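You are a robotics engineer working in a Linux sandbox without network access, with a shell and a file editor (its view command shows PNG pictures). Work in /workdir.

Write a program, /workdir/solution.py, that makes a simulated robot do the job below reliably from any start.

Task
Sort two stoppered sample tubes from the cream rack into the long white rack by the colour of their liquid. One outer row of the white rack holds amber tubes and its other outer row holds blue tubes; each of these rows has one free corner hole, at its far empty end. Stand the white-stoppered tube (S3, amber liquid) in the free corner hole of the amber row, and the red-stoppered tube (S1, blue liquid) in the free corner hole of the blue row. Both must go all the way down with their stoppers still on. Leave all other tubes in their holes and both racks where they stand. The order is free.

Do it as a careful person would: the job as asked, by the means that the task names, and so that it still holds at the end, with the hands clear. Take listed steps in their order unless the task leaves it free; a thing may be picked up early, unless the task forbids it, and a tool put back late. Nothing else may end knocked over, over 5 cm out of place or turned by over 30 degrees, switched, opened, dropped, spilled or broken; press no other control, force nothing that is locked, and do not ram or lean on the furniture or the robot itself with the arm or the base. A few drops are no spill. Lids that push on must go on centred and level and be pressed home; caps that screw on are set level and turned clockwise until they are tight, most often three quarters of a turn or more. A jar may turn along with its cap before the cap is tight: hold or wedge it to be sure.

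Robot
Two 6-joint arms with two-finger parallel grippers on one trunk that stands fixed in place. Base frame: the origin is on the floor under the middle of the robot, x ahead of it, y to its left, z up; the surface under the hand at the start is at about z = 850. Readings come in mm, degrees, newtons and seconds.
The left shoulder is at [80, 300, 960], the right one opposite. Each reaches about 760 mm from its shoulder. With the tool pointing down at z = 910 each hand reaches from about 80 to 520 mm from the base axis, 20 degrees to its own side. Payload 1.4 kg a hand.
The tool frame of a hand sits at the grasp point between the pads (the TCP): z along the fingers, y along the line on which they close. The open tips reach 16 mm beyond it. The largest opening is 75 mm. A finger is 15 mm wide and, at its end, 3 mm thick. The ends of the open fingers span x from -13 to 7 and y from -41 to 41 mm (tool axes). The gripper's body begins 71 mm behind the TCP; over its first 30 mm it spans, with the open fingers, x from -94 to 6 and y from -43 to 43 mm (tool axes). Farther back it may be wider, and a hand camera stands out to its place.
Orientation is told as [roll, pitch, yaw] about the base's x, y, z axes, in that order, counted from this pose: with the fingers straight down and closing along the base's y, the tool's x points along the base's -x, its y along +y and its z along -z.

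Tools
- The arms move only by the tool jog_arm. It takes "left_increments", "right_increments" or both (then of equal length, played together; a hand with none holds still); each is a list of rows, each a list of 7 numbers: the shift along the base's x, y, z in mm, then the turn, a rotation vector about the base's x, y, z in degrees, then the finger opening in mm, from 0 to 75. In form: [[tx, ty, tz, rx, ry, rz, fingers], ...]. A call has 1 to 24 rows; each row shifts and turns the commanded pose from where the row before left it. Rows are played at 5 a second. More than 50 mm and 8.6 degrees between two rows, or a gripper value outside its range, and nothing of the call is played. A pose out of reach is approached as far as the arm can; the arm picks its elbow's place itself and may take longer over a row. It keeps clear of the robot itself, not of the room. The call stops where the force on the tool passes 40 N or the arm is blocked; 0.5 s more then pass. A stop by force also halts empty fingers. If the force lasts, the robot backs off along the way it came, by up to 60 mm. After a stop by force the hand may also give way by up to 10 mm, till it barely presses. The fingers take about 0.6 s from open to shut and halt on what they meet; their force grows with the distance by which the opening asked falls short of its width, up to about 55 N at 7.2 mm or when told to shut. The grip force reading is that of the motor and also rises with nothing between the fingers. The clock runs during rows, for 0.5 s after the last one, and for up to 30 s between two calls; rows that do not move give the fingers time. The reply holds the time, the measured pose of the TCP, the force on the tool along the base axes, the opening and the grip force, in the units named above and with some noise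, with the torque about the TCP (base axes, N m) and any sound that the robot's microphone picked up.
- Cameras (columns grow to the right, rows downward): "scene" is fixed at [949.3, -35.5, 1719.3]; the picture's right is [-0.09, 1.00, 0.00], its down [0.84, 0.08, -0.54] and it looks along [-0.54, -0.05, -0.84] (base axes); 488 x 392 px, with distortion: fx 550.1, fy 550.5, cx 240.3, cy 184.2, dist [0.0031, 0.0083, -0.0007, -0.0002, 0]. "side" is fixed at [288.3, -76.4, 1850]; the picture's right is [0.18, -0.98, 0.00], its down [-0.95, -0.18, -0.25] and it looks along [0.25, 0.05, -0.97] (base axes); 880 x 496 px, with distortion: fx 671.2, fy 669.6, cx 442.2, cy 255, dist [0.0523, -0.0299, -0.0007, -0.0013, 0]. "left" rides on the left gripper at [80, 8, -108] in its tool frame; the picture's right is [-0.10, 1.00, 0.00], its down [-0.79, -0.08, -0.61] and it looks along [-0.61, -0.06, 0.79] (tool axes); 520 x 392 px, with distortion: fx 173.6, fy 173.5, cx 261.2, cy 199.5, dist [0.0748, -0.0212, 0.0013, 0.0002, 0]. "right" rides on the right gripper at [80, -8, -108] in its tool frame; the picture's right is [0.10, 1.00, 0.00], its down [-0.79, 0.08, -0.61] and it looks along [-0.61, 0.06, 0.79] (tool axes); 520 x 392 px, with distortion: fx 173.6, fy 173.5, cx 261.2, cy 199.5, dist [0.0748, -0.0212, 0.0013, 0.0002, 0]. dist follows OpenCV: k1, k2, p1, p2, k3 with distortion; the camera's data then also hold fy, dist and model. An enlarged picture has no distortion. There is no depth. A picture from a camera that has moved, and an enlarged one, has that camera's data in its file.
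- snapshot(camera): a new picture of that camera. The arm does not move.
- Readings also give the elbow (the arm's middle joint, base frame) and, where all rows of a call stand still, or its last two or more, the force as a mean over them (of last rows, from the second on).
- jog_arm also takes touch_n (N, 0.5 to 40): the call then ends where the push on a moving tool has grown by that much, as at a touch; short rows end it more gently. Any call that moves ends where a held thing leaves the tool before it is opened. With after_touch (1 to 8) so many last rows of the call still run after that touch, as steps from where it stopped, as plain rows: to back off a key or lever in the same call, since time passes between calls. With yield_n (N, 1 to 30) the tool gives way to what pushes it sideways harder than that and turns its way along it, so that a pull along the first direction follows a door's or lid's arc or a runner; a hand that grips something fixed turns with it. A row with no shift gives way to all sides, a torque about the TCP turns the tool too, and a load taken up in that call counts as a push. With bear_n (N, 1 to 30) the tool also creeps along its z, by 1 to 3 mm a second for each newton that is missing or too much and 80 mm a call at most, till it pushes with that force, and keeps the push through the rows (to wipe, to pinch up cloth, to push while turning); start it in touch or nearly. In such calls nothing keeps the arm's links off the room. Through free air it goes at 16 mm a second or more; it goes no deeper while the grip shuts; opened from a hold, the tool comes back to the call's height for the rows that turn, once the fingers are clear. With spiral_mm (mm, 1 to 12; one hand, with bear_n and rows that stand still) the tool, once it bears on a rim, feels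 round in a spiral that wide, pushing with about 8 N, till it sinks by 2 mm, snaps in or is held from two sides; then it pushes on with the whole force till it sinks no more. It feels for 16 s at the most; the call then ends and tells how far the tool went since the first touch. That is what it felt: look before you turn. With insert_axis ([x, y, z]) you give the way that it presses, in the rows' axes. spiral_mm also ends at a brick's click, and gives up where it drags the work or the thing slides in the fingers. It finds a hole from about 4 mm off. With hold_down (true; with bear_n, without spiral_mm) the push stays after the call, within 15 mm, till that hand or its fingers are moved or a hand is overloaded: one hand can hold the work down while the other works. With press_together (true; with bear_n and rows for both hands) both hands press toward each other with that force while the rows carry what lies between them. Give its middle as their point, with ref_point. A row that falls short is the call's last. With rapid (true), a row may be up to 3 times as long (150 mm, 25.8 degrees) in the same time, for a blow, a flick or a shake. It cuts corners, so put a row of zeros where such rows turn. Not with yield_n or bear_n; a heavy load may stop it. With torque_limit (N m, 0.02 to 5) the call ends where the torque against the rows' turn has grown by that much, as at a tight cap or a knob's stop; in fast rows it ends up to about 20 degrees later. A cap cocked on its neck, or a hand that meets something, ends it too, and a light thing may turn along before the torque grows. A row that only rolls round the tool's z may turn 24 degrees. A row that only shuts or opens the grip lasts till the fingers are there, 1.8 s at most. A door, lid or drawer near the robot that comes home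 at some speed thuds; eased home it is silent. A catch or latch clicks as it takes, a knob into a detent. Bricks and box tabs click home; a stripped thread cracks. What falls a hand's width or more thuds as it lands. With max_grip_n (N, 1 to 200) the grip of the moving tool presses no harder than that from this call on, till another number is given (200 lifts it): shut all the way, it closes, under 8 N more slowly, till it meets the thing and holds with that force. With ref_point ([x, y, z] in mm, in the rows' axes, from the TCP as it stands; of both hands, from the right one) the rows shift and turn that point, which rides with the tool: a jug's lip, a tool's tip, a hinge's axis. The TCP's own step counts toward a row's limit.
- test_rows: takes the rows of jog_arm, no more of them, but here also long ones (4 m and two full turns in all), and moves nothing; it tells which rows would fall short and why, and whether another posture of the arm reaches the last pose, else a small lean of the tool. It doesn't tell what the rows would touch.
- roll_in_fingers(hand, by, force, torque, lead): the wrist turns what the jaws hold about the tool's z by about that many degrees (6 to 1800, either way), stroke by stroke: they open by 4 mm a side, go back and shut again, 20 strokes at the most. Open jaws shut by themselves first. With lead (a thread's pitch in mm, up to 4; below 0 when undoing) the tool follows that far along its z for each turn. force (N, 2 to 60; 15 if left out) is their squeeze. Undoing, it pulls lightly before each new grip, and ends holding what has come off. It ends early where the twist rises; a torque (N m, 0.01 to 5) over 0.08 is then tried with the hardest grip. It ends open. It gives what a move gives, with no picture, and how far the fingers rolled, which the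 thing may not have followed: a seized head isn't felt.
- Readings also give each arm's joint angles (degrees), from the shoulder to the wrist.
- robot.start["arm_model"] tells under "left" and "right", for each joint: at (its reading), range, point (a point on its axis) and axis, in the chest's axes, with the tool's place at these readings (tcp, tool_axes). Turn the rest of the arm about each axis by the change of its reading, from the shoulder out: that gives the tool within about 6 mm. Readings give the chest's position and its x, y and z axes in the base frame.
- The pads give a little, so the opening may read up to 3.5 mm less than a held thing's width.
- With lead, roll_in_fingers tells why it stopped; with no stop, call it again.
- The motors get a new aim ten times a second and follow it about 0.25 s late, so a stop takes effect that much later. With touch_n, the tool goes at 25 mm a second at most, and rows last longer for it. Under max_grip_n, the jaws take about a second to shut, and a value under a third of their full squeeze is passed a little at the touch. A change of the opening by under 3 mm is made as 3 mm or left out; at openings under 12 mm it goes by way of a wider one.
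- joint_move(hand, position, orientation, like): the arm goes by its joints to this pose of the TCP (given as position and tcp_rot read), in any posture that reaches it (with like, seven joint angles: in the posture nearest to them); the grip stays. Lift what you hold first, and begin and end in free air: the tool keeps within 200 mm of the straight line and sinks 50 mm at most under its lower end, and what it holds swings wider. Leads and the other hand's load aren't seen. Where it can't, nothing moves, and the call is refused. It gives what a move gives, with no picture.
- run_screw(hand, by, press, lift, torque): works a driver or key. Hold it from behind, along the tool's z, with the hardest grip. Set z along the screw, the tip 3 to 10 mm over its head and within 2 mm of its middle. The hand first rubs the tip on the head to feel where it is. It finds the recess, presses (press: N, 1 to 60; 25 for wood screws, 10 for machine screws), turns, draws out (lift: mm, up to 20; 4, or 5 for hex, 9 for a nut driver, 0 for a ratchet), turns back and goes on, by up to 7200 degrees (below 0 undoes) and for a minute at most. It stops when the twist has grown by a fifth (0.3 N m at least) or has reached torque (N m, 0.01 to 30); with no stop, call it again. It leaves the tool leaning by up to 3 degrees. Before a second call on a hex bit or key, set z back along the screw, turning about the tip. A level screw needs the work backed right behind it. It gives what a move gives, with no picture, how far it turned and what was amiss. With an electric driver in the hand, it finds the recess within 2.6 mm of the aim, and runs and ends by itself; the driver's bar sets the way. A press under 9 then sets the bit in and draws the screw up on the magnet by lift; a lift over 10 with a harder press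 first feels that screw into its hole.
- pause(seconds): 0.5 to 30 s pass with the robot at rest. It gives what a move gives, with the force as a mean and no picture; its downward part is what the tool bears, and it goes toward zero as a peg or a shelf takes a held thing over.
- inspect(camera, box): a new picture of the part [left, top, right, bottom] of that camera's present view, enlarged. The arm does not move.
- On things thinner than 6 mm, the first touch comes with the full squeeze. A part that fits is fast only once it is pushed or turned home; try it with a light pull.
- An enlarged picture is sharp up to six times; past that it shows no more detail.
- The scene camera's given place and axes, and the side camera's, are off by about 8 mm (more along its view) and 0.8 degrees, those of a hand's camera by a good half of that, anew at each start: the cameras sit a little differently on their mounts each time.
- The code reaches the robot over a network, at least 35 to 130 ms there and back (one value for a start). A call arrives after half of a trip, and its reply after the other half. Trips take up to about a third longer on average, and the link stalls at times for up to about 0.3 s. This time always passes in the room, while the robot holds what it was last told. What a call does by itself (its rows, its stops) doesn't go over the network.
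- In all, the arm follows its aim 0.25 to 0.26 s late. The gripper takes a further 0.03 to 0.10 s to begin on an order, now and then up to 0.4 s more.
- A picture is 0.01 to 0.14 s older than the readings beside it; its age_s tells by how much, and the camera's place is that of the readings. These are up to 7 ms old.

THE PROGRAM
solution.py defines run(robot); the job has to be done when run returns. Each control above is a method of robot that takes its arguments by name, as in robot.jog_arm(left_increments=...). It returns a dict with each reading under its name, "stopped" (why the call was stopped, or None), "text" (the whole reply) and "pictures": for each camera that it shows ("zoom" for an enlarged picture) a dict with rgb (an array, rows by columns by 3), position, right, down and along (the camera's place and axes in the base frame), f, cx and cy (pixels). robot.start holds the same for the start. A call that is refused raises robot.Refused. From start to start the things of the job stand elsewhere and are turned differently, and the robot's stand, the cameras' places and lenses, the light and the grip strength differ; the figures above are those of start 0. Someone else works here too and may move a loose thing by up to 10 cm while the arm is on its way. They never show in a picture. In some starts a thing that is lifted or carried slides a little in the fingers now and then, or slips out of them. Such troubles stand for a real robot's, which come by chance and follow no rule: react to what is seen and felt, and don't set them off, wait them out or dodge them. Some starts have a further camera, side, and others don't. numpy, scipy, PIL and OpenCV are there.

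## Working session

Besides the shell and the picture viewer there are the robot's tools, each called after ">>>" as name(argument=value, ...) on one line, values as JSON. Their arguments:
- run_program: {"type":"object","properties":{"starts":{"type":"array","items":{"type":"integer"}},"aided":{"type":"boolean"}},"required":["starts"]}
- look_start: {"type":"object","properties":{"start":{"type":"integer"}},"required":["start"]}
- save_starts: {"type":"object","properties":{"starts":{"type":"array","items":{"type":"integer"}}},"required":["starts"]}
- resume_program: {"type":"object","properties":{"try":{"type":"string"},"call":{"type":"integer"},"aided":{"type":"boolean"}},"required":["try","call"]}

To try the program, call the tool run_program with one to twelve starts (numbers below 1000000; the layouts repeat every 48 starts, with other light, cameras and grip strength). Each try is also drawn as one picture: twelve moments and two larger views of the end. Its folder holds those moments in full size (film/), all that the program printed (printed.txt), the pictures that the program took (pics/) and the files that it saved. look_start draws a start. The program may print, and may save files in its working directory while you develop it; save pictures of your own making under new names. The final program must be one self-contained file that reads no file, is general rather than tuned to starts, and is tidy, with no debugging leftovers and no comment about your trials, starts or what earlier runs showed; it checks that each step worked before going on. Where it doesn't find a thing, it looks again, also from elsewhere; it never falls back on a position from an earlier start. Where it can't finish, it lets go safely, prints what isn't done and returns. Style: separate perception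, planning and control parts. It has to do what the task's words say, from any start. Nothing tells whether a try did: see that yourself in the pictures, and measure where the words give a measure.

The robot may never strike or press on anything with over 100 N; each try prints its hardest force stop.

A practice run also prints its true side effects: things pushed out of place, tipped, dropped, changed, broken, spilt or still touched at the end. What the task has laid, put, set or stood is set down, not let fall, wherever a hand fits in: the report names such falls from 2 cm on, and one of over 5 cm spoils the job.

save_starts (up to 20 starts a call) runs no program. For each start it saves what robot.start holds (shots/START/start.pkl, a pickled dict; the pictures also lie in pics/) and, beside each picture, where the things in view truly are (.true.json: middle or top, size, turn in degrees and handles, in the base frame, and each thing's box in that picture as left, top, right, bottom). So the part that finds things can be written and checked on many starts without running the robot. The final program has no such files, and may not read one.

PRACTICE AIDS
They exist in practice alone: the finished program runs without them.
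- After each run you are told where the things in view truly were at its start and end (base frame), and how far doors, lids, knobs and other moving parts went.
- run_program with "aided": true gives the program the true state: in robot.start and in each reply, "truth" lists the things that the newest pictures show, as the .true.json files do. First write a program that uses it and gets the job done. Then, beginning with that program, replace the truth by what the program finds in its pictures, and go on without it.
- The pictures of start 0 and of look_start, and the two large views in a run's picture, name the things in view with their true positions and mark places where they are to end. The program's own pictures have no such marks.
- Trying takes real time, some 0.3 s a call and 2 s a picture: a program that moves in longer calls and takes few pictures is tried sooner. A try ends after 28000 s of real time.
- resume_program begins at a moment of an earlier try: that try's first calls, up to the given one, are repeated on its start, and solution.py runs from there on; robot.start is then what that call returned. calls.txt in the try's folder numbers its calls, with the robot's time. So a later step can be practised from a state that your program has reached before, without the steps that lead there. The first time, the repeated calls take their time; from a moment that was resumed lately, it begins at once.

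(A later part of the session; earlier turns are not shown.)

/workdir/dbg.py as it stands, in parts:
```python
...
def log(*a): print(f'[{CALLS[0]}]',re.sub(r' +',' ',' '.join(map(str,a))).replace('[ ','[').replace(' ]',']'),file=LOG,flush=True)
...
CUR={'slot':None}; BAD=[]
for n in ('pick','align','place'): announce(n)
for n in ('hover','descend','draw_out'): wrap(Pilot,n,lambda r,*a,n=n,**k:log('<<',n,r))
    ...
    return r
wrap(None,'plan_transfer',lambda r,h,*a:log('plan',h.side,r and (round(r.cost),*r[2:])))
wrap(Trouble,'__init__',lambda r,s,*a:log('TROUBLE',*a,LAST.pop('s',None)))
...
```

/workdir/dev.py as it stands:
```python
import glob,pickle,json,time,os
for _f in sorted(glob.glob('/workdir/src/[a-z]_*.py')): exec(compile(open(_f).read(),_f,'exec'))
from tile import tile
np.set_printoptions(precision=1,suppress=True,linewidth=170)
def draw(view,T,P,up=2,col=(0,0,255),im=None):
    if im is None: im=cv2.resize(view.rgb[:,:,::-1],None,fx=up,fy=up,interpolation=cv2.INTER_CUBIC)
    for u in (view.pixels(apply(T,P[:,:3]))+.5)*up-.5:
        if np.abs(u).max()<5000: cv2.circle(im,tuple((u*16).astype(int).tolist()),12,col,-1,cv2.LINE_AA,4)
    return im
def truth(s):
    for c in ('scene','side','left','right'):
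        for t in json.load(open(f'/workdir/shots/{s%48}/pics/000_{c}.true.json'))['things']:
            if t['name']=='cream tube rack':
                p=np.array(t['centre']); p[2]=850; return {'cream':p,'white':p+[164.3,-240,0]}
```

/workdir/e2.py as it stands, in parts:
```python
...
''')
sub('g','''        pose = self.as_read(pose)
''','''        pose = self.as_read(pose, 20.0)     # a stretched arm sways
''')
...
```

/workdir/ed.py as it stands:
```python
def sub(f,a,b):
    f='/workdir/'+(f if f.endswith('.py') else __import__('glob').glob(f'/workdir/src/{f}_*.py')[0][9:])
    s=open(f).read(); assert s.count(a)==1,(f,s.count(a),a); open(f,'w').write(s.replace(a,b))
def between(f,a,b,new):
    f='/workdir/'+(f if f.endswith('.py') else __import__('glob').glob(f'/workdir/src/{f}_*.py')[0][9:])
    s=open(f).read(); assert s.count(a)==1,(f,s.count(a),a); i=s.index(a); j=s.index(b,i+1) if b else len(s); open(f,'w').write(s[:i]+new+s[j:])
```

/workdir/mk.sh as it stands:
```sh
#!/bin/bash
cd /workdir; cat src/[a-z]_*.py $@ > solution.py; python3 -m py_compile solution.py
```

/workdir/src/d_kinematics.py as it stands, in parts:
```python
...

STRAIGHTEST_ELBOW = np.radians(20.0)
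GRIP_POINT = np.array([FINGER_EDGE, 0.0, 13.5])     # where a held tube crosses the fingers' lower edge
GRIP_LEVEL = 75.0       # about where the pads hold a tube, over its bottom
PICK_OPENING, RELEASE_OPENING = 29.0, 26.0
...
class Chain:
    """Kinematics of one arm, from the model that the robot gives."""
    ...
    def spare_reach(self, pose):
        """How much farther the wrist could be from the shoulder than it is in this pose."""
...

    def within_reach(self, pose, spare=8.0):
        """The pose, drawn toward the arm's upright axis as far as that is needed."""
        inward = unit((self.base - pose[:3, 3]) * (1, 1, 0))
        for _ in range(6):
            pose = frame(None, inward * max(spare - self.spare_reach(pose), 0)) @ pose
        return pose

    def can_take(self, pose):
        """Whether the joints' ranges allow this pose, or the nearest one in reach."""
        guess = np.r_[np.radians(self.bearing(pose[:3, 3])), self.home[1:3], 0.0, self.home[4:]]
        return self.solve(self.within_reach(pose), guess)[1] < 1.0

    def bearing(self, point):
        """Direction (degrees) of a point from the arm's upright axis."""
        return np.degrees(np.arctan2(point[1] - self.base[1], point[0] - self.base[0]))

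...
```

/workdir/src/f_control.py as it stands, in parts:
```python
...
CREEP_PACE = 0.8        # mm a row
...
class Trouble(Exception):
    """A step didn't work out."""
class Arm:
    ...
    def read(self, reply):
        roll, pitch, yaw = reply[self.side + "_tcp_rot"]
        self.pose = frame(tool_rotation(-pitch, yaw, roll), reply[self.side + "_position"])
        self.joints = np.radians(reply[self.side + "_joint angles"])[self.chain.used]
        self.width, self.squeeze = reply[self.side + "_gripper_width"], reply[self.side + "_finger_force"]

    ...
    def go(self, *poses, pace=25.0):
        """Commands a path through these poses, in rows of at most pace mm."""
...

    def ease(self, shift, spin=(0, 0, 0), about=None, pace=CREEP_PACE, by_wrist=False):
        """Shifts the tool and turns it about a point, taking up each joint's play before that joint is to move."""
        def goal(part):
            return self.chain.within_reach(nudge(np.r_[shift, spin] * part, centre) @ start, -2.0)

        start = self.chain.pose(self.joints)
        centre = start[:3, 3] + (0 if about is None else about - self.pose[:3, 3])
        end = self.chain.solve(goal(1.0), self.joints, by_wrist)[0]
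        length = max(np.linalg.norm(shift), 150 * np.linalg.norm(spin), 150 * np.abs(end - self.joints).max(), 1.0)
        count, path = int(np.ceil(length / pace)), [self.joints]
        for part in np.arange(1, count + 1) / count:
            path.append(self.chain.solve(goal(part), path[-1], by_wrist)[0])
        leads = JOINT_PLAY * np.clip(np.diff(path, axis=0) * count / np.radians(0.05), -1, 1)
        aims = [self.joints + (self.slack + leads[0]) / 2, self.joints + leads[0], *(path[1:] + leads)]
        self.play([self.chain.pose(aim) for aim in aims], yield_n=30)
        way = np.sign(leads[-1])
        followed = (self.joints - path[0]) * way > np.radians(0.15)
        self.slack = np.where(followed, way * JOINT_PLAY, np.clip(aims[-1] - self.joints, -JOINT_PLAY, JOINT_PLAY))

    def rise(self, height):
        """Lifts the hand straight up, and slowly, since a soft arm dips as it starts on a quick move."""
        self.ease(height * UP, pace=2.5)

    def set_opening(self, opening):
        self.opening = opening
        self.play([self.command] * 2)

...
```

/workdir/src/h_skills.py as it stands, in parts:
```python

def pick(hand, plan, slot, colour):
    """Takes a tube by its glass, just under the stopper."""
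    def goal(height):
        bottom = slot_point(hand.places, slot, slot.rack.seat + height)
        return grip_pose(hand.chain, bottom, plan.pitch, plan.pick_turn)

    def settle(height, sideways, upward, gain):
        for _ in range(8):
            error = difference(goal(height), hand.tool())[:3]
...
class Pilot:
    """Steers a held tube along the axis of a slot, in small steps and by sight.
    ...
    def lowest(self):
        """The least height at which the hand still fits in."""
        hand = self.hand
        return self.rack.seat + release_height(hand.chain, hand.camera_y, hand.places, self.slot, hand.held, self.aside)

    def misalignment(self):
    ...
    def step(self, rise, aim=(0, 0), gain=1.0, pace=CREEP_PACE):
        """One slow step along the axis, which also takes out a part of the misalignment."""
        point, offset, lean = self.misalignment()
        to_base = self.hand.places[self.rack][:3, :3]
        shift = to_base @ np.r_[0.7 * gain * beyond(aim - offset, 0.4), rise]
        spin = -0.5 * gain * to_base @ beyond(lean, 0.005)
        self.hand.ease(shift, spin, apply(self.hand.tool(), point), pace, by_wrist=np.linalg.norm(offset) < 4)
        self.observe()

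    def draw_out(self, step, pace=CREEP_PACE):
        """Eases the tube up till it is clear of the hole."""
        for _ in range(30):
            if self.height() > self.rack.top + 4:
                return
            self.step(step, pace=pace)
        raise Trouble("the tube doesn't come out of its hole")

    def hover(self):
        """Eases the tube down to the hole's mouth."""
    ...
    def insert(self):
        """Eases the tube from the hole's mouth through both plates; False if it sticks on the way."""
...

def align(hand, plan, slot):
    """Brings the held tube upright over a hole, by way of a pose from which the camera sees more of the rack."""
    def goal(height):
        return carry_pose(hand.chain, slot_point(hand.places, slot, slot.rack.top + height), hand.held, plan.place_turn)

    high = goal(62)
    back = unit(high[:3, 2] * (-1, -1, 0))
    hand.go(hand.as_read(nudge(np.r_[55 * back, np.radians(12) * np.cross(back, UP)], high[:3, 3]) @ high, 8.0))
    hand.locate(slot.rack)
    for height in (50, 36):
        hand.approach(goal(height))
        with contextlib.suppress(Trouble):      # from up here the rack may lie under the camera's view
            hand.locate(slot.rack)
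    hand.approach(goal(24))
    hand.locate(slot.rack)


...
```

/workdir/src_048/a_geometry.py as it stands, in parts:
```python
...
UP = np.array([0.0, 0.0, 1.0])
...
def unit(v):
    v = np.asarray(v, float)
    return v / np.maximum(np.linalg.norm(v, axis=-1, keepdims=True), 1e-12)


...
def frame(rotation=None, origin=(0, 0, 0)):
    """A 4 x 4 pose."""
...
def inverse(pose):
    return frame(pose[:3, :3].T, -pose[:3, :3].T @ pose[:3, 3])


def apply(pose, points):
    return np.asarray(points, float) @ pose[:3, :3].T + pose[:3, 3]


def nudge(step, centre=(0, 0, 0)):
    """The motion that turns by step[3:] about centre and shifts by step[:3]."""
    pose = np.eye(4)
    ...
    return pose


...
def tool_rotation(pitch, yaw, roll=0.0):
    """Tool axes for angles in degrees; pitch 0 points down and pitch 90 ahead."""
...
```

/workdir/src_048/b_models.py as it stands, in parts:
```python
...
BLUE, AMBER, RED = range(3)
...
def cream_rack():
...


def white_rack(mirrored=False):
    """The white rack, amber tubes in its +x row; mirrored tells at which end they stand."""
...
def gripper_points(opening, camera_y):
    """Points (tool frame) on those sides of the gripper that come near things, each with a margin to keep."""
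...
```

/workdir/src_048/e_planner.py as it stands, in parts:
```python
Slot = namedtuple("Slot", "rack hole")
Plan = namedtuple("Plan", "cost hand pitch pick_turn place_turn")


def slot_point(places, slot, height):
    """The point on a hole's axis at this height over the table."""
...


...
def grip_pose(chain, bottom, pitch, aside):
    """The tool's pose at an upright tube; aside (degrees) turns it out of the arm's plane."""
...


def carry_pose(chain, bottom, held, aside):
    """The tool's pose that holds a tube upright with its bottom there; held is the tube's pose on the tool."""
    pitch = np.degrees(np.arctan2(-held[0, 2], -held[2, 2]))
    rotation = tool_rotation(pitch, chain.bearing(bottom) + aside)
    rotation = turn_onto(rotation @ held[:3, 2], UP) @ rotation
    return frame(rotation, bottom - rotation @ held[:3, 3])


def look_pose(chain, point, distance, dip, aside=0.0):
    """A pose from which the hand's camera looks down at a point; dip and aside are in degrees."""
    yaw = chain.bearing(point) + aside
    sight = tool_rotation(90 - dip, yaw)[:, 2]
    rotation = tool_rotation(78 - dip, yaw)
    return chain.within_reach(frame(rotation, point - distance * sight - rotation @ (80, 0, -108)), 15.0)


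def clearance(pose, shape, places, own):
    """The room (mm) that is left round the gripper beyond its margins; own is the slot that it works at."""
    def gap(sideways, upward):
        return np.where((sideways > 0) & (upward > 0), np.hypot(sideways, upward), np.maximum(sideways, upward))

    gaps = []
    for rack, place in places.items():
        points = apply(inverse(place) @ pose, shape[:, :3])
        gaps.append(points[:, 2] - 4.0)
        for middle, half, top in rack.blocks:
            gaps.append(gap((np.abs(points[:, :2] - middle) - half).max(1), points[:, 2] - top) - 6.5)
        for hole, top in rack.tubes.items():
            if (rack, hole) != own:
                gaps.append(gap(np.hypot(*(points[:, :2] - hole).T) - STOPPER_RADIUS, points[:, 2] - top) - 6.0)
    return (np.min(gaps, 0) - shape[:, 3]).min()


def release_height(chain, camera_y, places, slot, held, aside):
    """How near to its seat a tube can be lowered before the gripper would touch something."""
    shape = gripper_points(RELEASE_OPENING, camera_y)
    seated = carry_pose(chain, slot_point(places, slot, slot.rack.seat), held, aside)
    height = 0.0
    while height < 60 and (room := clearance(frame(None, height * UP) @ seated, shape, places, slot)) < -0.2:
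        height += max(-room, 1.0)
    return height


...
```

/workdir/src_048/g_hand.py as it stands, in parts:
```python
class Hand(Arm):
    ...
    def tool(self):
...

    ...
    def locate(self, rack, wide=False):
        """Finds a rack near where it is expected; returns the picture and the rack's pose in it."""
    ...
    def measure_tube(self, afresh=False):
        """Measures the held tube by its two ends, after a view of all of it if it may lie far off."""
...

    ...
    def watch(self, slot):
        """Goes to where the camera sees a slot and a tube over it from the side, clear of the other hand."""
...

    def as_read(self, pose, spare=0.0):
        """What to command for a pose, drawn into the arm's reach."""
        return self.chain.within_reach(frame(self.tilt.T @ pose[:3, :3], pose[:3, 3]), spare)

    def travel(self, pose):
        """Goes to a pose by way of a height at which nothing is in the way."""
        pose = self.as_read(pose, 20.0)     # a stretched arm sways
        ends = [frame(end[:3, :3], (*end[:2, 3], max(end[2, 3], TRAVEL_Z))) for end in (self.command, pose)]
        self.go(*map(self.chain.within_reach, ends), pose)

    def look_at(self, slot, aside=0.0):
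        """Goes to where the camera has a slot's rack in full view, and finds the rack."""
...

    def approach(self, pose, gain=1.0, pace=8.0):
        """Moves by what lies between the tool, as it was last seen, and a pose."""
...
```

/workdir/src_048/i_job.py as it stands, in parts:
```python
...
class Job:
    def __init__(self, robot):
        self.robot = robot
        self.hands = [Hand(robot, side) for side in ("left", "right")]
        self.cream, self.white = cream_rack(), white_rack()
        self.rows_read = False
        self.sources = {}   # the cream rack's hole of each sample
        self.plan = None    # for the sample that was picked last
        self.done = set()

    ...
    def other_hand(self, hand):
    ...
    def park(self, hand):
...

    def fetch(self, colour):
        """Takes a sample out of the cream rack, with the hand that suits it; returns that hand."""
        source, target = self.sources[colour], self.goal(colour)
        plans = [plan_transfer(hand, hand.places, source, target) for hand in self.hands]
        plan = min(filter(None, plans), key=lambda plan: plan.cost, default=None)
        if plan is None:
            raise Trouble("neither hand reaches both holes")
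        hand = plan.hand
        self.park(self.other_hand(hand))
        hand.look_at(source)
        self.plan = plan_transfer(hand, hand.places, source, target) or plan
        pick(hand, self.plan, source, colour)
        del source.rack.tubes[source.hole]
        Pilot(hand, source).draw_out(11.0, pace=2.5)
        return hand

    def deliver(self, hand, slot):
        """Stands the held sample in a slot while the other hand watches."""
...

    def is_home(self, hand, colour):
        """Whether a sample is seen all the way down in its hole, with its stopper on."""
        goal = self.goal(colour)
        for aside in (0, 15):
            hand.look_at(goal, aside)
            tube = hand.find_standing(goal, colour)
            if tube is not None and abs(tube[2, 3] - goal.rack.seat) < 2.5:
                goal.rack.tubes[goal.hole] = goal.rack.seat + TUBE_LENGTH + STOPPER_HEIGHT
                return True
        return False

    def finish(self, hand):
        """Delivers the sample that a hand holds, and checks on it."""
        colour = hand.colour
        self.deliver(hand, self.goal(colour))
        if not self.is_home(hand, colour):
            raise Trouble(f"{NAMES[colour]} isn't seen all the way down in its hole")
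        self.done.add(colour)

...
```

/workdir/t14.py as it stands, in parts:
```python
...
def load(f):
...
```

```bash
cd /workdir && cat > e5.py <<'EOF'
from ed import *
sub('d','''STRAIGHTEST_ELBOW = np.radians(20.0)
''','''STRAIGHTEST_ELBOW = np.radians(20.0)
LEAST_SPARE = 3.0       # with less reach to spare, an arm sways and can't be steered finely
''')
sub('e','''Plan = namedtuple("Plan", "cost hand pitch pick_turn place_turn")
''','''Stance = namedtuple("Stance", "cost pitch aside")       # of a hand at an upright tube, in degrees
Plan = namedtuple("Plan", "cost hand stance")
PITCHES = range(64, 102, 2)
SWING_COST = 14.0       # of pivoting a tube in the fingers, against the other costs of a stance
''')
sub('e','''def carry_pose(chain, bottom, held, aside):
    """The tool's pose that holds a tube upright with its bottom there; held is the tube's pose on the tool."""
    pitch = np.degrees(np.arctan2(-held[0, 2], -held[2, 2]))
    rotation = tool_rotation(pitch, chain.bearing(bottom) + aside)
''','''def pitch_of(held):
    """The pitch (degrees) at which a hand holds a tube upright; held is the tube's pose on the tool."""
    return np.degrees(np.arctan2(-held[0, 2], -held[2, 2]))


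def swung(held, pitch):
    """A held tube's pose after it has pivoted between the pads, to stand upright at this pitch."""
    return nudge(np.radians([0, 0, 0, 0, pitch - pitch_of(held), 0]), apply(held, PAD_LEVEL * UP)) @ held


def carry_pose(chain, bottom, held, aside):
    """The tool's pose that holds a tube upright with its bottom there."""
    rotation = tool_rotation(pitch_of(held), chain.bearing(bottom) + aside)
''')
between('e','def release_height(',None,'''def release_height(hand, slot, held, aside):
    """How near to its seat a tube can be lowered before the gripper would touch something."""
    shape = gripper_points(RELEASE_OPENING, hand.camera_y)
    seated = carry_pose(hand.chain, slot_point(hand.places, slot, slot.rack.seat), held, aside)
    height = 0.0
    while height < 60 and (room := clearance(frame(None, height * UP) @ seated, shape, hand.places, slot)) < -0.2:
        height += max(-room, 1.0)
    return height


def strain(hand, pose):
    """The cost of working this near the end of an arm's reach."""
    spare = hand.chain.spare_reach(hand.unlevelled(pose))
    return 0.012 * max(40 - spare, 0) ** 2 + 0.5 * max(12 - spare, 0) ** 2 + (np.inf if spare < -25 else 0)


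def best_stance(hand, pitch, cost_and_pose):
    """The cheapest stance at this pitch that the joints' ranges allow."""
    options = [(*cost_and_pose(aside), aside) for aside in range(-24, 25, 8)]
    for cost, pose, aside in sorted(options, key=lambda option: option[0]):
        if cost < np.inf and hand.chain.can_take(pose):
            return Stance(cost, pitch, aside)
    return Stance(np.inf, pitch, 0)


def pick_stance(hand, slot, pitch):
    def cost_and_pose(aside):
        pose = grip_pose(hand.chain, slot_point(hand.places, slot, slot.rack.seat), pitch, aside)
        room = clearance(pose, shape, hand.places, slot)
        cost = strain(hand, frame(None, 55 * UP) @ pose) + 0.3 * max(5 - room, 0) ** 2 + 0.01 * aside ** 2
        return cost if room > -5 else np.inf, pose

    shape = gripper_points(PICK_OPENING, hand.camera_y)
    return best_stance(hand, pitch, cost_and_pose)


def place_stance(hand, slot, held):
    def cost_and_pose(aside):
        pose = carry_pose(hand.chain, slot_point(hand.places, slot, slot.rack.top + 6), held, aside)
        cost = strain(hand, pose) + 0.015 * aside ** 2 + 0.04 * (pitch_of(held) - 60) ** 2
        height = release_height(hand, slot, held, aside) if cost < np.inf else np.inf
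        return cost + 2.0 * np.hypot(height - 10, 6) * (height > 10) - 12 * (height > 10), pose

    return best_stance(hand, pitch_of(held), cost_and_pose)


def plan_placing(hand, slot):
    """The best stance to stand the held tube in a slot; its pitch may call for pivoting the tube first."""
    stances = [place_stance(hand, slot, hand.held)]
    if stances[0].cost > SWING_COST:
        for pitch in PITCHES:
            if pitch > stances[0].pitch + 3:
                stance = place_stance(hand, slot, swung(hand.held, pitch))
                stances.append(stance._replace(cost=stance.cost + SWING_COST))
    return min(stances)


def plan_transfer(hand, source, target):
    """The best stance for this hand to pick a tube with, if it is to go to another slot."""
    bottom = slot_point(hand.places, source, source.rack.seat)
    picks = [pick_stance(hand, source, pitch) for pitch in PITCHES]
    places = [place_stance(hand, target, inverse(grip_pose(hand.chain, bottom, pitch, 0)) @ frame(None, bottom))
              for pitch in PITCHES]
    return min((Plan(pick.cost + place.cost + SWING_COST * (later > 0), hand, pick)
                for index, pick in enumerate(picks) for later, place in enumerate(places[index:])),
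               key=lambda plan: plan.cost)


def plan_swing(hand, near):
    """A pose that holds the tube aslant, its bottom over a free spot of the table in front of a rack."""
    def option(spot):
        rotation = tool_rotation(pitch_of(hand.held) - 50, hand.chain.bearing(spot))
        pose = frame(rotation, spot - rotation @ hand.held[:3, 3])
        low = pose @ frame(None, 50 * UP)
        room = min(clearance(frame(None, 30 * UP) @ each, shape, hand.places, None, table=False) for each in (pose, low))
        return min(room, hand.chain.spare_reach(low), 40.0), pose

    shape = gripper_points(PICK_OPENING, hand.camera_y)
    middle = hand.places[near][:3, 3]
    spots = [middle + (-ahead, aside, 30.0) for ahead in (160, 200, 240, 280, 320) for aside in (0, -60, 60, -120, 120)]
    return max((option(spot) for spot in spots if spot[0] > hand.chain.tool[0, 3] + 30), key=lambda entry: entry[0])[1]
''')
sub('e','''        room = min(clearance(frame(None, 30 * UP) @ each, shape, hand.places, None, table=False) for each in (pose, low))
''','''        room = min(clearance(each, shape, hand.places, None, table=False) for each in (pose, low))
''')
sub('e','def clearance(pose, shape, places, own):','def clearance(pose, shape, places, own, table=True):')
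sub('e','''        gaps.append(points[:, 2] - 4.0)
''','''        if table:
            gaps.append(points[:, 2] - 4.0)
''')
sub('d','GRIP_LEVEL = 75.0       # about where the pads hold a tube, over its bottom','PAD_LEVEL = 80.0        # about where the pads hold a tube, over its bottom')
import glob
for f in glob.glob('src/[gh]_*.py'):
    s=open(f).read(); open(f,'w').write(s.replace('GRIP_LEVEL','PAD_LEVEL'))
sub('f','''    def ease(self, shift, spin=(0, 0, 0), about=None, pace=CREEP_PACE, by_wrist=False):''','''    def ease(self, shift, spin=(0, 0, 0), about=None, pace=CREEP_PACE, by_wrist=False, spare=10.0):''')
sub('f','centre) @ start, -2.0)','centre) @ start, spare)')
sub('g','''    def as_read(self, pose, spare=0.0):
        """What to command for a pose, drawn into the arm's reach."""
        return self.chain.within_reach(frame(self.tilt.T @ pose[:3, :3], pose[:3, 3]), spare)
''','''    def unlevelled(self, pose):
        """What the motors would read in a pose."""
        return frame(self.tilt.T @ pose[:3, :3], pose[:3, 3])

    def as_read(self, pose):
        """What to command for a pose, drawn well into the arm's reach since a stretched arm sways."""
        return self.chain.within_reach(self.unlevelled(pose))
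''')
sub('g','''        pose = self.as_read(pose, 20.0)     # a stretched arm sways
''','''        pose = self.as_read(pose)
''')
sub('d','def within_reach(self, pose, spare=8.0):','def within_reach(self, pose, spare=20.0):')
sub('e','rotation @ (80, 0, -108)), 15.0)','rotation @ (80, 0, -108)))')
sub('h','def pick(hand, plan, slot, colour):','def pick(hand, stance, slot, colour):')
sub('h','plan.pitch, plan.pick_turn','stance.pitch, stance.aside')
sub('h','''        hand = self.hand
        return self.rack.seat + release_height(hand.chain, hand.camera_y, hand.places, self.slot, hand.held, self.aside)
''','''        return self.rack.seat + release_height(self.hand, self.slot, self.hand.held, self.aside)
''')
sub('h','''        self.hand.ease(shift, spin, apply(self.hand.tool(), point), pace, by_wrist=np.linalg.norm(offset) < 4)
''','''        self.hand.ease(shift, spin, apply(self.hand.tool(), point), pace, np.linalg.norm(offset) < 4, LEAST_SPARE)
''')
between('h','def align(',None,'''def swing(hand, rack, pitch):
    """Pivots the held tube between the pads, by easing its bottom onto the table, to stand upright at this pitch."""
    hand.travel(plan_swing(hand, rack))
    for _ in range(30):
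        left = pitch - pitch_of(hand.held)
        if left < 1.0 or hand.pose[2, 3] < hand.places[rack][2, 3] + 20:
            break
        across = hand.tool()[:3, :3] @ unit(np.cross((0, 1, 0), hand.held[:3, 2]))
        hand.ease(min(1.3 * left, 6.0) * across, pace=1.5)
        hand.measure_tube()
    hand.rise(20.0)
    hand.measure_tube()


def align(hand, slot, aside):
    """Brings the held tube upright over a hole, by way of a pose from which the camera sees more of the rack."""
    def goal(height):
        return carry_pose(hand.chain, slot_point(hand.places, slot, slot.rack.top + height), hand.held, aside)

    high = goal(62)
    back = unit(high[:3, 2] * (-1, -1, 0))
    dip = np.radians(max(pitch_of(hand.held) - 62, 12))
    hand.go(hand.as_read(nudge(np.r_[55 * back, dip * np.cross(back, UP)], high[:3, 3]) @ high))
    hand.locate(slot.rack)
    for height in (50, 36, 24):
        hand.approach(goal(height))
        with contextlib.suppress(Trouble):      # from here the rack may lie under the camera's view
            hand.locate(slot.rack)


def place(hand, watcher, slot):
    """Stands the held tube in a slot and backs away."""
    hand.look_at(slot)
    hand.measure_tube(afresh=True)
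    watcher.watch(slot)
    stance = plan_placing(hand, slot)
    for _ in range(3):
        if stance.pitch > pitch_of(hand.held) + 3:
            swing(hand, slot.rack, stance.pitch)
            hand.look_at(slot)
        align(hand, slot, stance.aside)
        better = plan_placing(hand, slot)       # only here does it show how far the arm truly reaches
        if better.pitch < pitch_of(hand.held) + 3:
            break
        stance = better
    pilot = Pilot(hand, slot, watcher, stance.aside)
    for _ in range(3):
        pilot.hover()
        if pilot.insert():
            break
        pilot.draw_out(6.0)
        pilot.step(12.0, pace=3.0)
    else:
        raise Trouble("the tube sticks in its hole")
    hand.set_opening(RELEASE_OPENING)
    hand.colour = hand.held = None
    hand.rise(45.0)
''')
between('i','    def fetch(','    def is_home','''    def fetch(self, colour):
        """Takes a sample out of the cream rack, with the hand that suits it; returns that hand."""
        source, target = self.sources[colour], self.goal(colour)
        plan = min((plan_transfer(hand, source, target) for hand in self.hands), key=lambda plan: plan.cost)
        hand = plan.hand
        self.park(self.other_hand(hand))
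        hand.look_at(source)
        plan = plan_transfer(hand, source, target)
        if plan.cost == np.inf:
            raise Trouble("neither hand reaches both holes")
        pick(hand, plan.stance, source, colour)
        del source.rack.tubes[source.hole]
        Pilot(hand, source).draw_out(11.0, pace=2.5)
        return hand

''')
sub('i','self.deliver(hand, self.goal(colour))','place(hand, self.other_hand(hand), self.goal(colour))')
sub('i','''        self.plan = None    # for the sample that was picked last
''','')
sub('dbg.py',"log('plan',h.side,r and (round(r.cost),*r[2:])))","log('plan',h.side,f'{r.cost:.0f}',r.stance[1:]))\nwrap(None,'plan_placing',lambda r,h,s:log('placing',h.side,f'{r.cost:.0f} p{r.pitch:.0f} a{r.aside} now {pitch_of(h.held):.0f} spare',round(h.chain.spare_reach(h.unlevelled(carry_pose(h.chain,slot_point(h.places,s,109),swung(h.held,r.pitch),r.aside)))),'rel',round(release_height(h,s,swung(h.held,r.pitch),r.aside))))\nwrap(Hand,'measure_tube',lambda r,h,afresh=False:log('held',f'{pitch_of(h.held):.1f}',inverse(h.held)[:3,3],'z',round(h.pose[2,3]),h.width,h.squeeze))")
sub('dbg.py',"for n in ('pick','align','place')","for n in ('pick','align','place','swing')")
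EOF
python e5.py && ./mk.sh dbg.py && cat > t12.py <<'EOF'
from dev import *
import types,sys
cream,white=cream_rack(),white_rack()
cream.tubes={(-13.,65.):116,(-13.,13.):116,(-13.,-65.):105,(13.,39.):105,(13.,-13.):105}
st=pickle.load(open('shots/0/start.pkl','rb'))
H=[types.SimpleNamespace(chain=Chain(st,h),camera_y=y,hand=h,unlevelled=lambda p:p) for h,y in (('left',8),('right',-8))]
for s in (13,4,36,7,0,17,12,29,39,35,1,31,5,37,27):
    tr=truth(s); o=f'{s:2d}'; t=time.time()
    for h in H: h.places={r:frame(None,tr[r.name]) for r in (cream,white)}
    for col,hole in ((BLUE,(-13.,65.)),(AMBER,(-13.,13.))):
        src,tg=Slot(cream,hole),Slot(white,white.goals[col]); p=min((plan_transfer(h,src,tg) for h in H),key=lambda p:p.cost); h=p.hand
        b=slot_point(h.places,src,5); g=grip_pose(h.chain,b,p.stance.pitch,p.stance.aside); h.held=inverse(g)@frame(None,b)
        q=plan_placing(h,tg); held=swung(h.held,q.pitch)
        r=release_height(h,tg,held,q.aside); sp=h.chain.spare_reach(carry_pose(h.chain,slot_point(h.places,tg,109),held,q.aside))
        o+=f' | {h.hand[0]} c{p.cost:3.0f} p{p.stance.pitch} {p.stance.aside:3d} > p{q.pitch:.0f} {q.aside:3d} r{r:2.0f} sp{sp:3.0f}'
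        if q.pitch>p.stance.pitch+1: o+=str(apply(plan_swing(h,white)@h.held,0*UP).round().astype(int))
    print(o,round(time.time()-t,1))
EOF
python t12.py
```

```text
13 | l c 14 p70   0 > p70  24 r13 sp153 | r c 12 p68 -16 > p68  -8 r15 sp144 4.0
 4 | r c 11 p70 -24 > p70   0 r13 sp124 | r c  7 p70  -8 > p70  -8 r13 sp108 2.3
36 | l c  6 p70   0 > p70   8 r13 sp139 | r c 13 p72 -16 > p72  -8 r15 sp 81 2.8
 7 | l c  5 p70   0 > p70   0 r13 sp163 | l c  7 p68   0 > p68   0 r15 sp 57 2.7
 0 | r c 11 p70 -24 > p70   0 r13 sp 73 | r c  7 p70  -8 > p70   0 r14 sp 65 2.1
17 | r c 11 p70 -24 > p70   0 r13 sp 62 | r c  7 p70  -8 > p70   0 r14 sp 50 2.1
12 | l c  6 p70   0 > p70   8 r13 sp 92 | r c 14 p72 -16 > p72   0 r15 sp 48 2.3
29 | l c  9 p70   0 > p70  16 r13 sp 36 | r c 14 p72  -8 > p72   0 r15 sp 21 2.0
39 | l c 10 p72   0 > p72  16 r11 sp 35 | r c 19 p74  -8 > p74   0 r16 sp 20 2.3
35 | r c 14 p76 -16 > p76   0 r10 sp 29 | r c 25 p76   0 > p76   0 r17 sp 13 2.1
 1 | l c 14 p74   0 > p74  16 r11 sp 25 | r c 32 p78  -8 > p78   0 r20 sp 15 2.6
31 | l c  9 p72   0 > p72   8 r11 sp 26 | r c110 p82   0 > p86   0 r26 sp 12[ 471 -120  880] 2.2
 5 | r c 49 p78 -16 > p84   0 r 9 sp 14[ 508 -270  880] | r c 97 p74   0 > p92   0 r33 sp 11[ 468 -150  880] 2.0
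37 | l c 50 p68   0 > p84  16 r14 sp 12[465  70 880] | r c137 p80   0 > p96   0 r38 sp  8[ 465 -110  880] 2.1
27 | l c 53 p68   0 > p86  16 r14 sp 12[469  70 880] | r c156 p80   0 > p98   0 r41 sp  7[ 469 -110  880] 2.0
```

```bash
cd /workdir && wc -l src/*.py && cat src/d_kinematics.py src/e_planner.py
```

```text
   74 src/a_geometry.py
  169 src/b_models.py
  440 src/c_perception.py
   99 src/d_kinematics.py
  150 src/e_planner.py
   91 src/f_control.py
  179 src/g_hand.py
  205 src/h_skills.py
  161 src/i_job.py
 1568 total


# ----------------------------------------------------------------------------- planning

STRAIGHTEST_ELBOW = np.radians(20.0)
LEAST_SPARE = 3.0       # with less reach to spare, an arm sways and can't be steered finely
GRIP_POINT = np.array([FINGER_EDGE, 0.0, 13.5])     # where a held tube crosses the fingers' lower edge
PAD_LEVEL = 80.0        # about where the pads hold a tube, over its bottom
PICK_OPENING, RELEASE_OPENING = 29.0, 26.0
TRAVEL_Z = TABLE_Z + 265.0      # a hand at this height carries a tube over everything in the racks


class Chain:
    """Kinematics of one arm, from the model that the robot gives."""

    def __init__(self, start, hand):
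        model = start["arm_model"][hand]
        chest = frame(np.array(start["chest axes"]).T, start["chest position"])
        self.used = [i for i, (low, high) in enumerate(model["range"]) if high > low]
        self.home = np.radians(model["at"])[self.used]
        self.limits = np.radians(model["range"])[self.used]
        self.points = apply(chest, model["point"])[self.used]
        self.axes = unit(np.array(model["axis"])[self.used] @ chest[:3, :3].T)
        self.tool = chest @ frame(np.array(model["tool_axes"]).T, model["tcp"])
        self.base = self.points[0] * (1, 1, 0)
        shoulder, elbow, wrist, _, hand_joint = self.points[1:]
        hub = hand_joint + self.axes[5] * ((self.points[4] - hand_joint) @ self.axes[5])
        self.hub = apply(inverse(self.tool), hub)       # where the last two axes meet
        self.link = np.linalg.norm(hub - wrist)
        self.span = np.linalg.norm(elbow - shoulder) + np.linalg.norm(wrist - elbow) - 3.5

    def forward(self, joints):
        """The tool's pose, the Jacobian, and a point on each joint's axis."""
        pose, points, axes = np.eye(4), np.empty((6, 3)), np.empty((6, 3))
        for i, angle in enumerate(joints - self.home):
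            points[i], axes[i] = apply(pose, self.points[i]), pose[:3, :3] @ self.axes[i]
            pose = pose @ nudge(np.r_[0, 0, 0, self.axes[i] * angle], self.points[i])
        pose = pose @ self.tool
        return pose, np.r_[np.cross(axes, pose[:3, 3] - points).T, axes.T], points

    def pose(self, joints):
        return self.forward(joints)[0]

    def solve(self, pose, joints, by_wrist=False):
        """Joint angles for a pose, from a first guess, and how far (mm) they fall short of it.

        By the wrist, the first joint stays as it is and the tool turns about the vertical instead.
        """
        weights = np.array([1.0, 1.0, 1.0, 200.0, 200.0, 0.0 if by_wrist else 200.0])
        low, high = self.limits.T + [[0.03], [-0.03]]
        low[2] = STRAIGHTEST_ELBOW
        for _ in range(40):
            reached, jacobian, _ = self.forward(joints)
            error = difference(pose, reached) * weights
            if np.abs(error).max() < 0.02:
                break
            jacobian = jacobian * weights[:, None]
            jacobian[:, 0] *= not by_wrist
            step = np.linalg.solve(jacobian.T @ jacobian + 4 * np.eye(6), jacobian.T @ error)
            moved = np.clip(joints + step * min(1, 0.4 / np.abs(step).max()), low, high)
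            if np.abs(moved - joints).max() < 1e-5:
                break
            joints = moved
        return joints, np.linalg.norm(error)

    def spare_reach(self, pose):
        """How much farther the wrist could be from the shoulder than it is in this pose."""
        hub = apply(pose, self.hub)
        outward = unit((hub - self.base) * (1, 1, 0))
        normal = np.cross(UP, outward)
        wrist = hub - self.link * unit(pose[:3, 2] - normal * (pose[:3, 2] @ normal))
        offset = self.points[1] - self.base
        return self.span - np.linalg.norm(wrist - self.base - np.hypot(*offset[:2]) * outward - offset[2] * UP)

    def within_reach(self, pose, spare=20.0):
        """The pose, drawn toward the arm's upright axis as far as that is needed."""
        inward = unit((self.base - pose[:3, 3]) * (1, 1, 0))
        for _ in range(6):
            pose = frame(None, inward * max(spare - self.spare_reach(pose), 0)) @ pose
        return pose

    def can_take(self, pose):
        """Whether the joints' ranges allow this pose, or the nearest one in reach."""
        guess = np.r_[np.radians(self.bearing(pose[:3, 3])), self.home[1:3], 0.0, self.home[4:]]
        return self.solve(self.within_reach(pose), guess)[1] < 1.0

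    def bearing(self, point):
        """Direction (degrees) of a point from the arm's upright axis."""
        return np.degrees(np.arctan2(point[1] - self.base[1], point[0] - self.base[0]))

    def sweep(self, a, b, shift=25.0, swing=5.0):
        """Poses from a (left out) to b, on an arc round the arm's upright axis."""
        spins = [nudge(np.r_[0, 0, 0, np.radians(self.bearing(pose[:3, 3])) * UP], self.base) for pose in (a, b)]
        near, far = inverse(spins[0]) @ a, inverse(spins[1]) @ b
        whole, local = difference(b, a), difference(far, near)
        spin = turn_vector(spins[1][:3, :3] @ spins[0][:3, :3].T)
        count = int(np.ceil(max(np.linalg.norm(whole[:3]) / shift, np.degrees(np.linalg.norm(whole[3:])) / swing, 1)))
        return [nudge(np.r_[0, 0, 0, spin * t], self.base) @ spins[0] @ nudge(local * t, near[:3, 3]) @ near
                for t in np.arange(1, count + 1) / count]


Slot = namedtuple("Slot", "rack hole")
Stance = namedtuple("Stance", "cost pitch aside")       # of a hand at an upright tube, in degrees
Plan = namedtuple("Plan", "cost hand stance")
PITCHES = range(64, 102, 2)
SWING_COST = 14.0       # of pivoting a tube in the fingers, against the other costs of a stance


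def slot_point(places, slot, height):
    """The point on a hole's axis at this height over the table."""
    return apply(places[slot.rack], (*slot.hole, height))


def grip_height(pitch):
    """How far over a tube's bottom the fingers take it, so that they hold the glass and not the stopper."""
    sin, cos = np.sin(np.radians(pitch)), np.cos(np.radians(pitch))
    return TUBE_LENGTH - max(24.0 / sin, 16.5 / (sin - cos))


def grip_pose(chain, bottom, pitch, aside):
    """The tool's pose at an upright tube; aside (degrees) turns it out of the arm's plane."""
    rotation = tool_rotation(pitch, chain.bearing(bottom) + aside)
    return frame(rotation, bottom + grip_height(pitch) * UP - rotation @ GRIP_POINT)


def pitch_of(held):
    """The pitch (degrees) at which a hand holds a tube upright; held is the tube's pose on the tool."""
    return np.degrees(np.arctan2(-held[0, 2], -held[2, 2]))


def swung(held, pitch):
    """A held tube's pose after it has pivoted between the pads, to stand upright at this pitch."""
    return nudge(np.radians([0, 0, 0, 0, pitch - pitch_of(held), 0]), apply(held, PAD_LEVEL * UP)) @ held


def carry_pose(chain, bottom, held, aside):
    """The tool's pose that holds a tube upright with its bottom there."""
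    rotation = tool_rotation(pitch_of(held), chain.bearing(bottom) + aside)
    rotation = turn_onto(rotation @ held[:3, 2], UP) @ rotation
    return frame(rotation, bottom - rotation @ held[:3, 3])


def look_pose(chain, point, distance, dip, aside=0.0):
    """A pose from which the hand's camera looks down at a point; dip and aside are in degrees."""
    yaw = chain.bearing(point) + aside
    sight = tool_rotation(90 - dip, yaw)[:, 2]
    rotation = tool_rotation(78 - dip, yaw)
    return chain.within_reach(frame(rotation, point - distance * sight - rotation @ (80, 0, -108)))


def clearance(pose, shape, places, own, table=True):
    """The room (mm) that is left round the gripper beyond its margins; own is the slot that it works at."""
    def gap(sideways, upward):
        return np.where((sideways > 0) & (upward > 0), np.hypot(sideways, upward), np.maximum(sideways, upward))

    gaps = []
    for rack, place in places.items():
        points = apply(inverse(place) @ pose, shape[:, :3])
        if table:
            gaps.append(points[:, 2] - 4.0)
        for middle, half, top in rack.blocks:
            gaps.append(gap((np.abs(points[:, :2] - middle) - half).max(1), points[:, 2] - top) - 6.5)
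        for hole, top in rack.tubes.items():
            if (rack, hole) != own:
                gaps.append(gap(np.hypot(*(points[:, :2] - hole).T) - STOPPER_RADIUS, points[:, 2] - top) - 6.0)
    return (np.min(gaps, 0) - shape[:, 3]).min()


def release_height(hand, slot, held, aside):
    """How near to its seat a tube can be lowered before the gripper would touch something."""
    shape = gripper_points(RELEASE_OPENING, hand.camera_y)
    seated = carry_pose(hand.chain, slot_point(hand.places, slot, slot.rack.seat), held, aside)
    height = 0.0
    while height < 60 and (room := clearance(frame(None, height * UP) @ seated, shape, hand.places, slot)) < -0.2:
        height += max(-room, 1.0)
    return height


def strain(hand, pose):
    """The cost of working this near the end of an arm's reach."""
    spare = hand.chain.spare_reach(hand.unlevelled(pose))
    return 0.012 * max(40 - spare, 0) ** 2 + 0.5 * max(12 - spare, 0) ** 2 + (np.inf if spare < -25 else 0)


def best_stance(hand, pitch, cost_and_pose):
    """The cheapest stance at this pitch that the joints' ranges allow."""
    options = [(*cost_and_pose(aside), aside) for aside in range(-24, 25, 8)]
    for cost, pose, aside in sorted(options, key=lambda option: option[0]):
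        if cost < np.inf and hand.chain.can_take(pose):
            return Stance(cost, pitch, aside)
    return Stance(np.inf, pitch, 0)


def pick_stance(hand, slot, pitch):
    def cost_and_pose(aside):
        pose = grip_pose(hand.chain, slot_point(hand.places, slot, slot.rack.seat), pitch, aside)
        room = clearance(pose, shape, hand.places, slot)
        cost = strain(hand, frame(None, 55 * UP) @ pose) + 0.3 * max(5 - room, 0) ** 2 + 0.01 * aside ** 2
        return cost if room > -5 else np.inf, pose

    shape = gripper_points(PICK_OPENING, hand.camera_y)
    return best_stance(hand, pitch, cost_and_pose)


def place_stance(hand, slot, held):
    def cost_and_pose(aside):
        pose = carry_pose(hand.chain, slot_point(hand.places, slot, slot.rack.top + 6), held, aside)
        cost = strain(hand, pose) + 0.015 * aside ** 2 + 0.04 * (pitch_of(held) - 60) ** 2
        height = release_height(hand, slot, held, aside) if cost < np.inf else np.inf
        return cost + 2.0 * np.hypot(height - 10, 6) * (height > 10) - 12 * (height > 10), pose

    return best_stance(hand, pitch_of(held), cost_and_pose)


def plan_placing(hand, slot):
    """The best stance to stand the held tube in a slot; its pitch may call for pivoting the tube first."""
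    stances = [place_stance(hand, slot, hand.held)]
    if stances[0].cost > SWING_COST:
        for pitch in PITCHES:
            if pitch > stances[0].pitch + 3:
                stance = place_stance(hand, slot, swung(hand.held, pitch))
                stances.append(stance._replace(cost=stance.cost + SWING_COST))
    return min(stances)


def plan_transfer(hand, source, target):
    """The best stance for this hand to pick a tube with, if it is to go to another slot."""
    bottom = slot_point(hand.places, source, source.rack.seat)
    picks = [pick_stance(hand, source, pitch) for pitch in PITCHES]
    places = [place_stance(hand, target, inverse(grip_pose(hand.chain, bottom, pitch, 0)) @ frame(None, bottom))
              for pitch in PITCHES]
    return min((Plan(pick.cost + place.cost + SWING_COST * (later > 0), hand, pick)
                for index, pick in enumerate(picks) for later, place in enumerate(places[index:])),
               key=lambda plan: plan.cost)


def plan_swing(hand, near):
    """A pose that holds the tube aslant, its bottom over a free spot of the table in front of a rack."""
    def option(spot):
        rotation = tool_rotation(pitch_of(hand.held) - 50, hand.chain.bearing(spot))
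        pose = frame(rotation, spot - rotation @ hand.held[:3, 3])
        low = pose @ frame(None, 50 * UP)
        room = min(clearance(each, shape, hand.places, None, table=False) for each in (pose, low))
        return min(room, hand.chain.spare_reach(low), 40.0), pose

    shape = gripper_points(PICK_OPENING, hand.camera_y)
    middle = hand.places[near][:3, 3]
    spots = [middle + (-ahead, aside, 30.0) for ahead in (160, 200, 240, 280, 320) for aside in (0, -60, 60, -120, 120)]
    return max((option(spot) for spot in spots if spot[0] > hand.chain.tool[0, 3] + 30), key=lambda entry: entry[0])[1]
```

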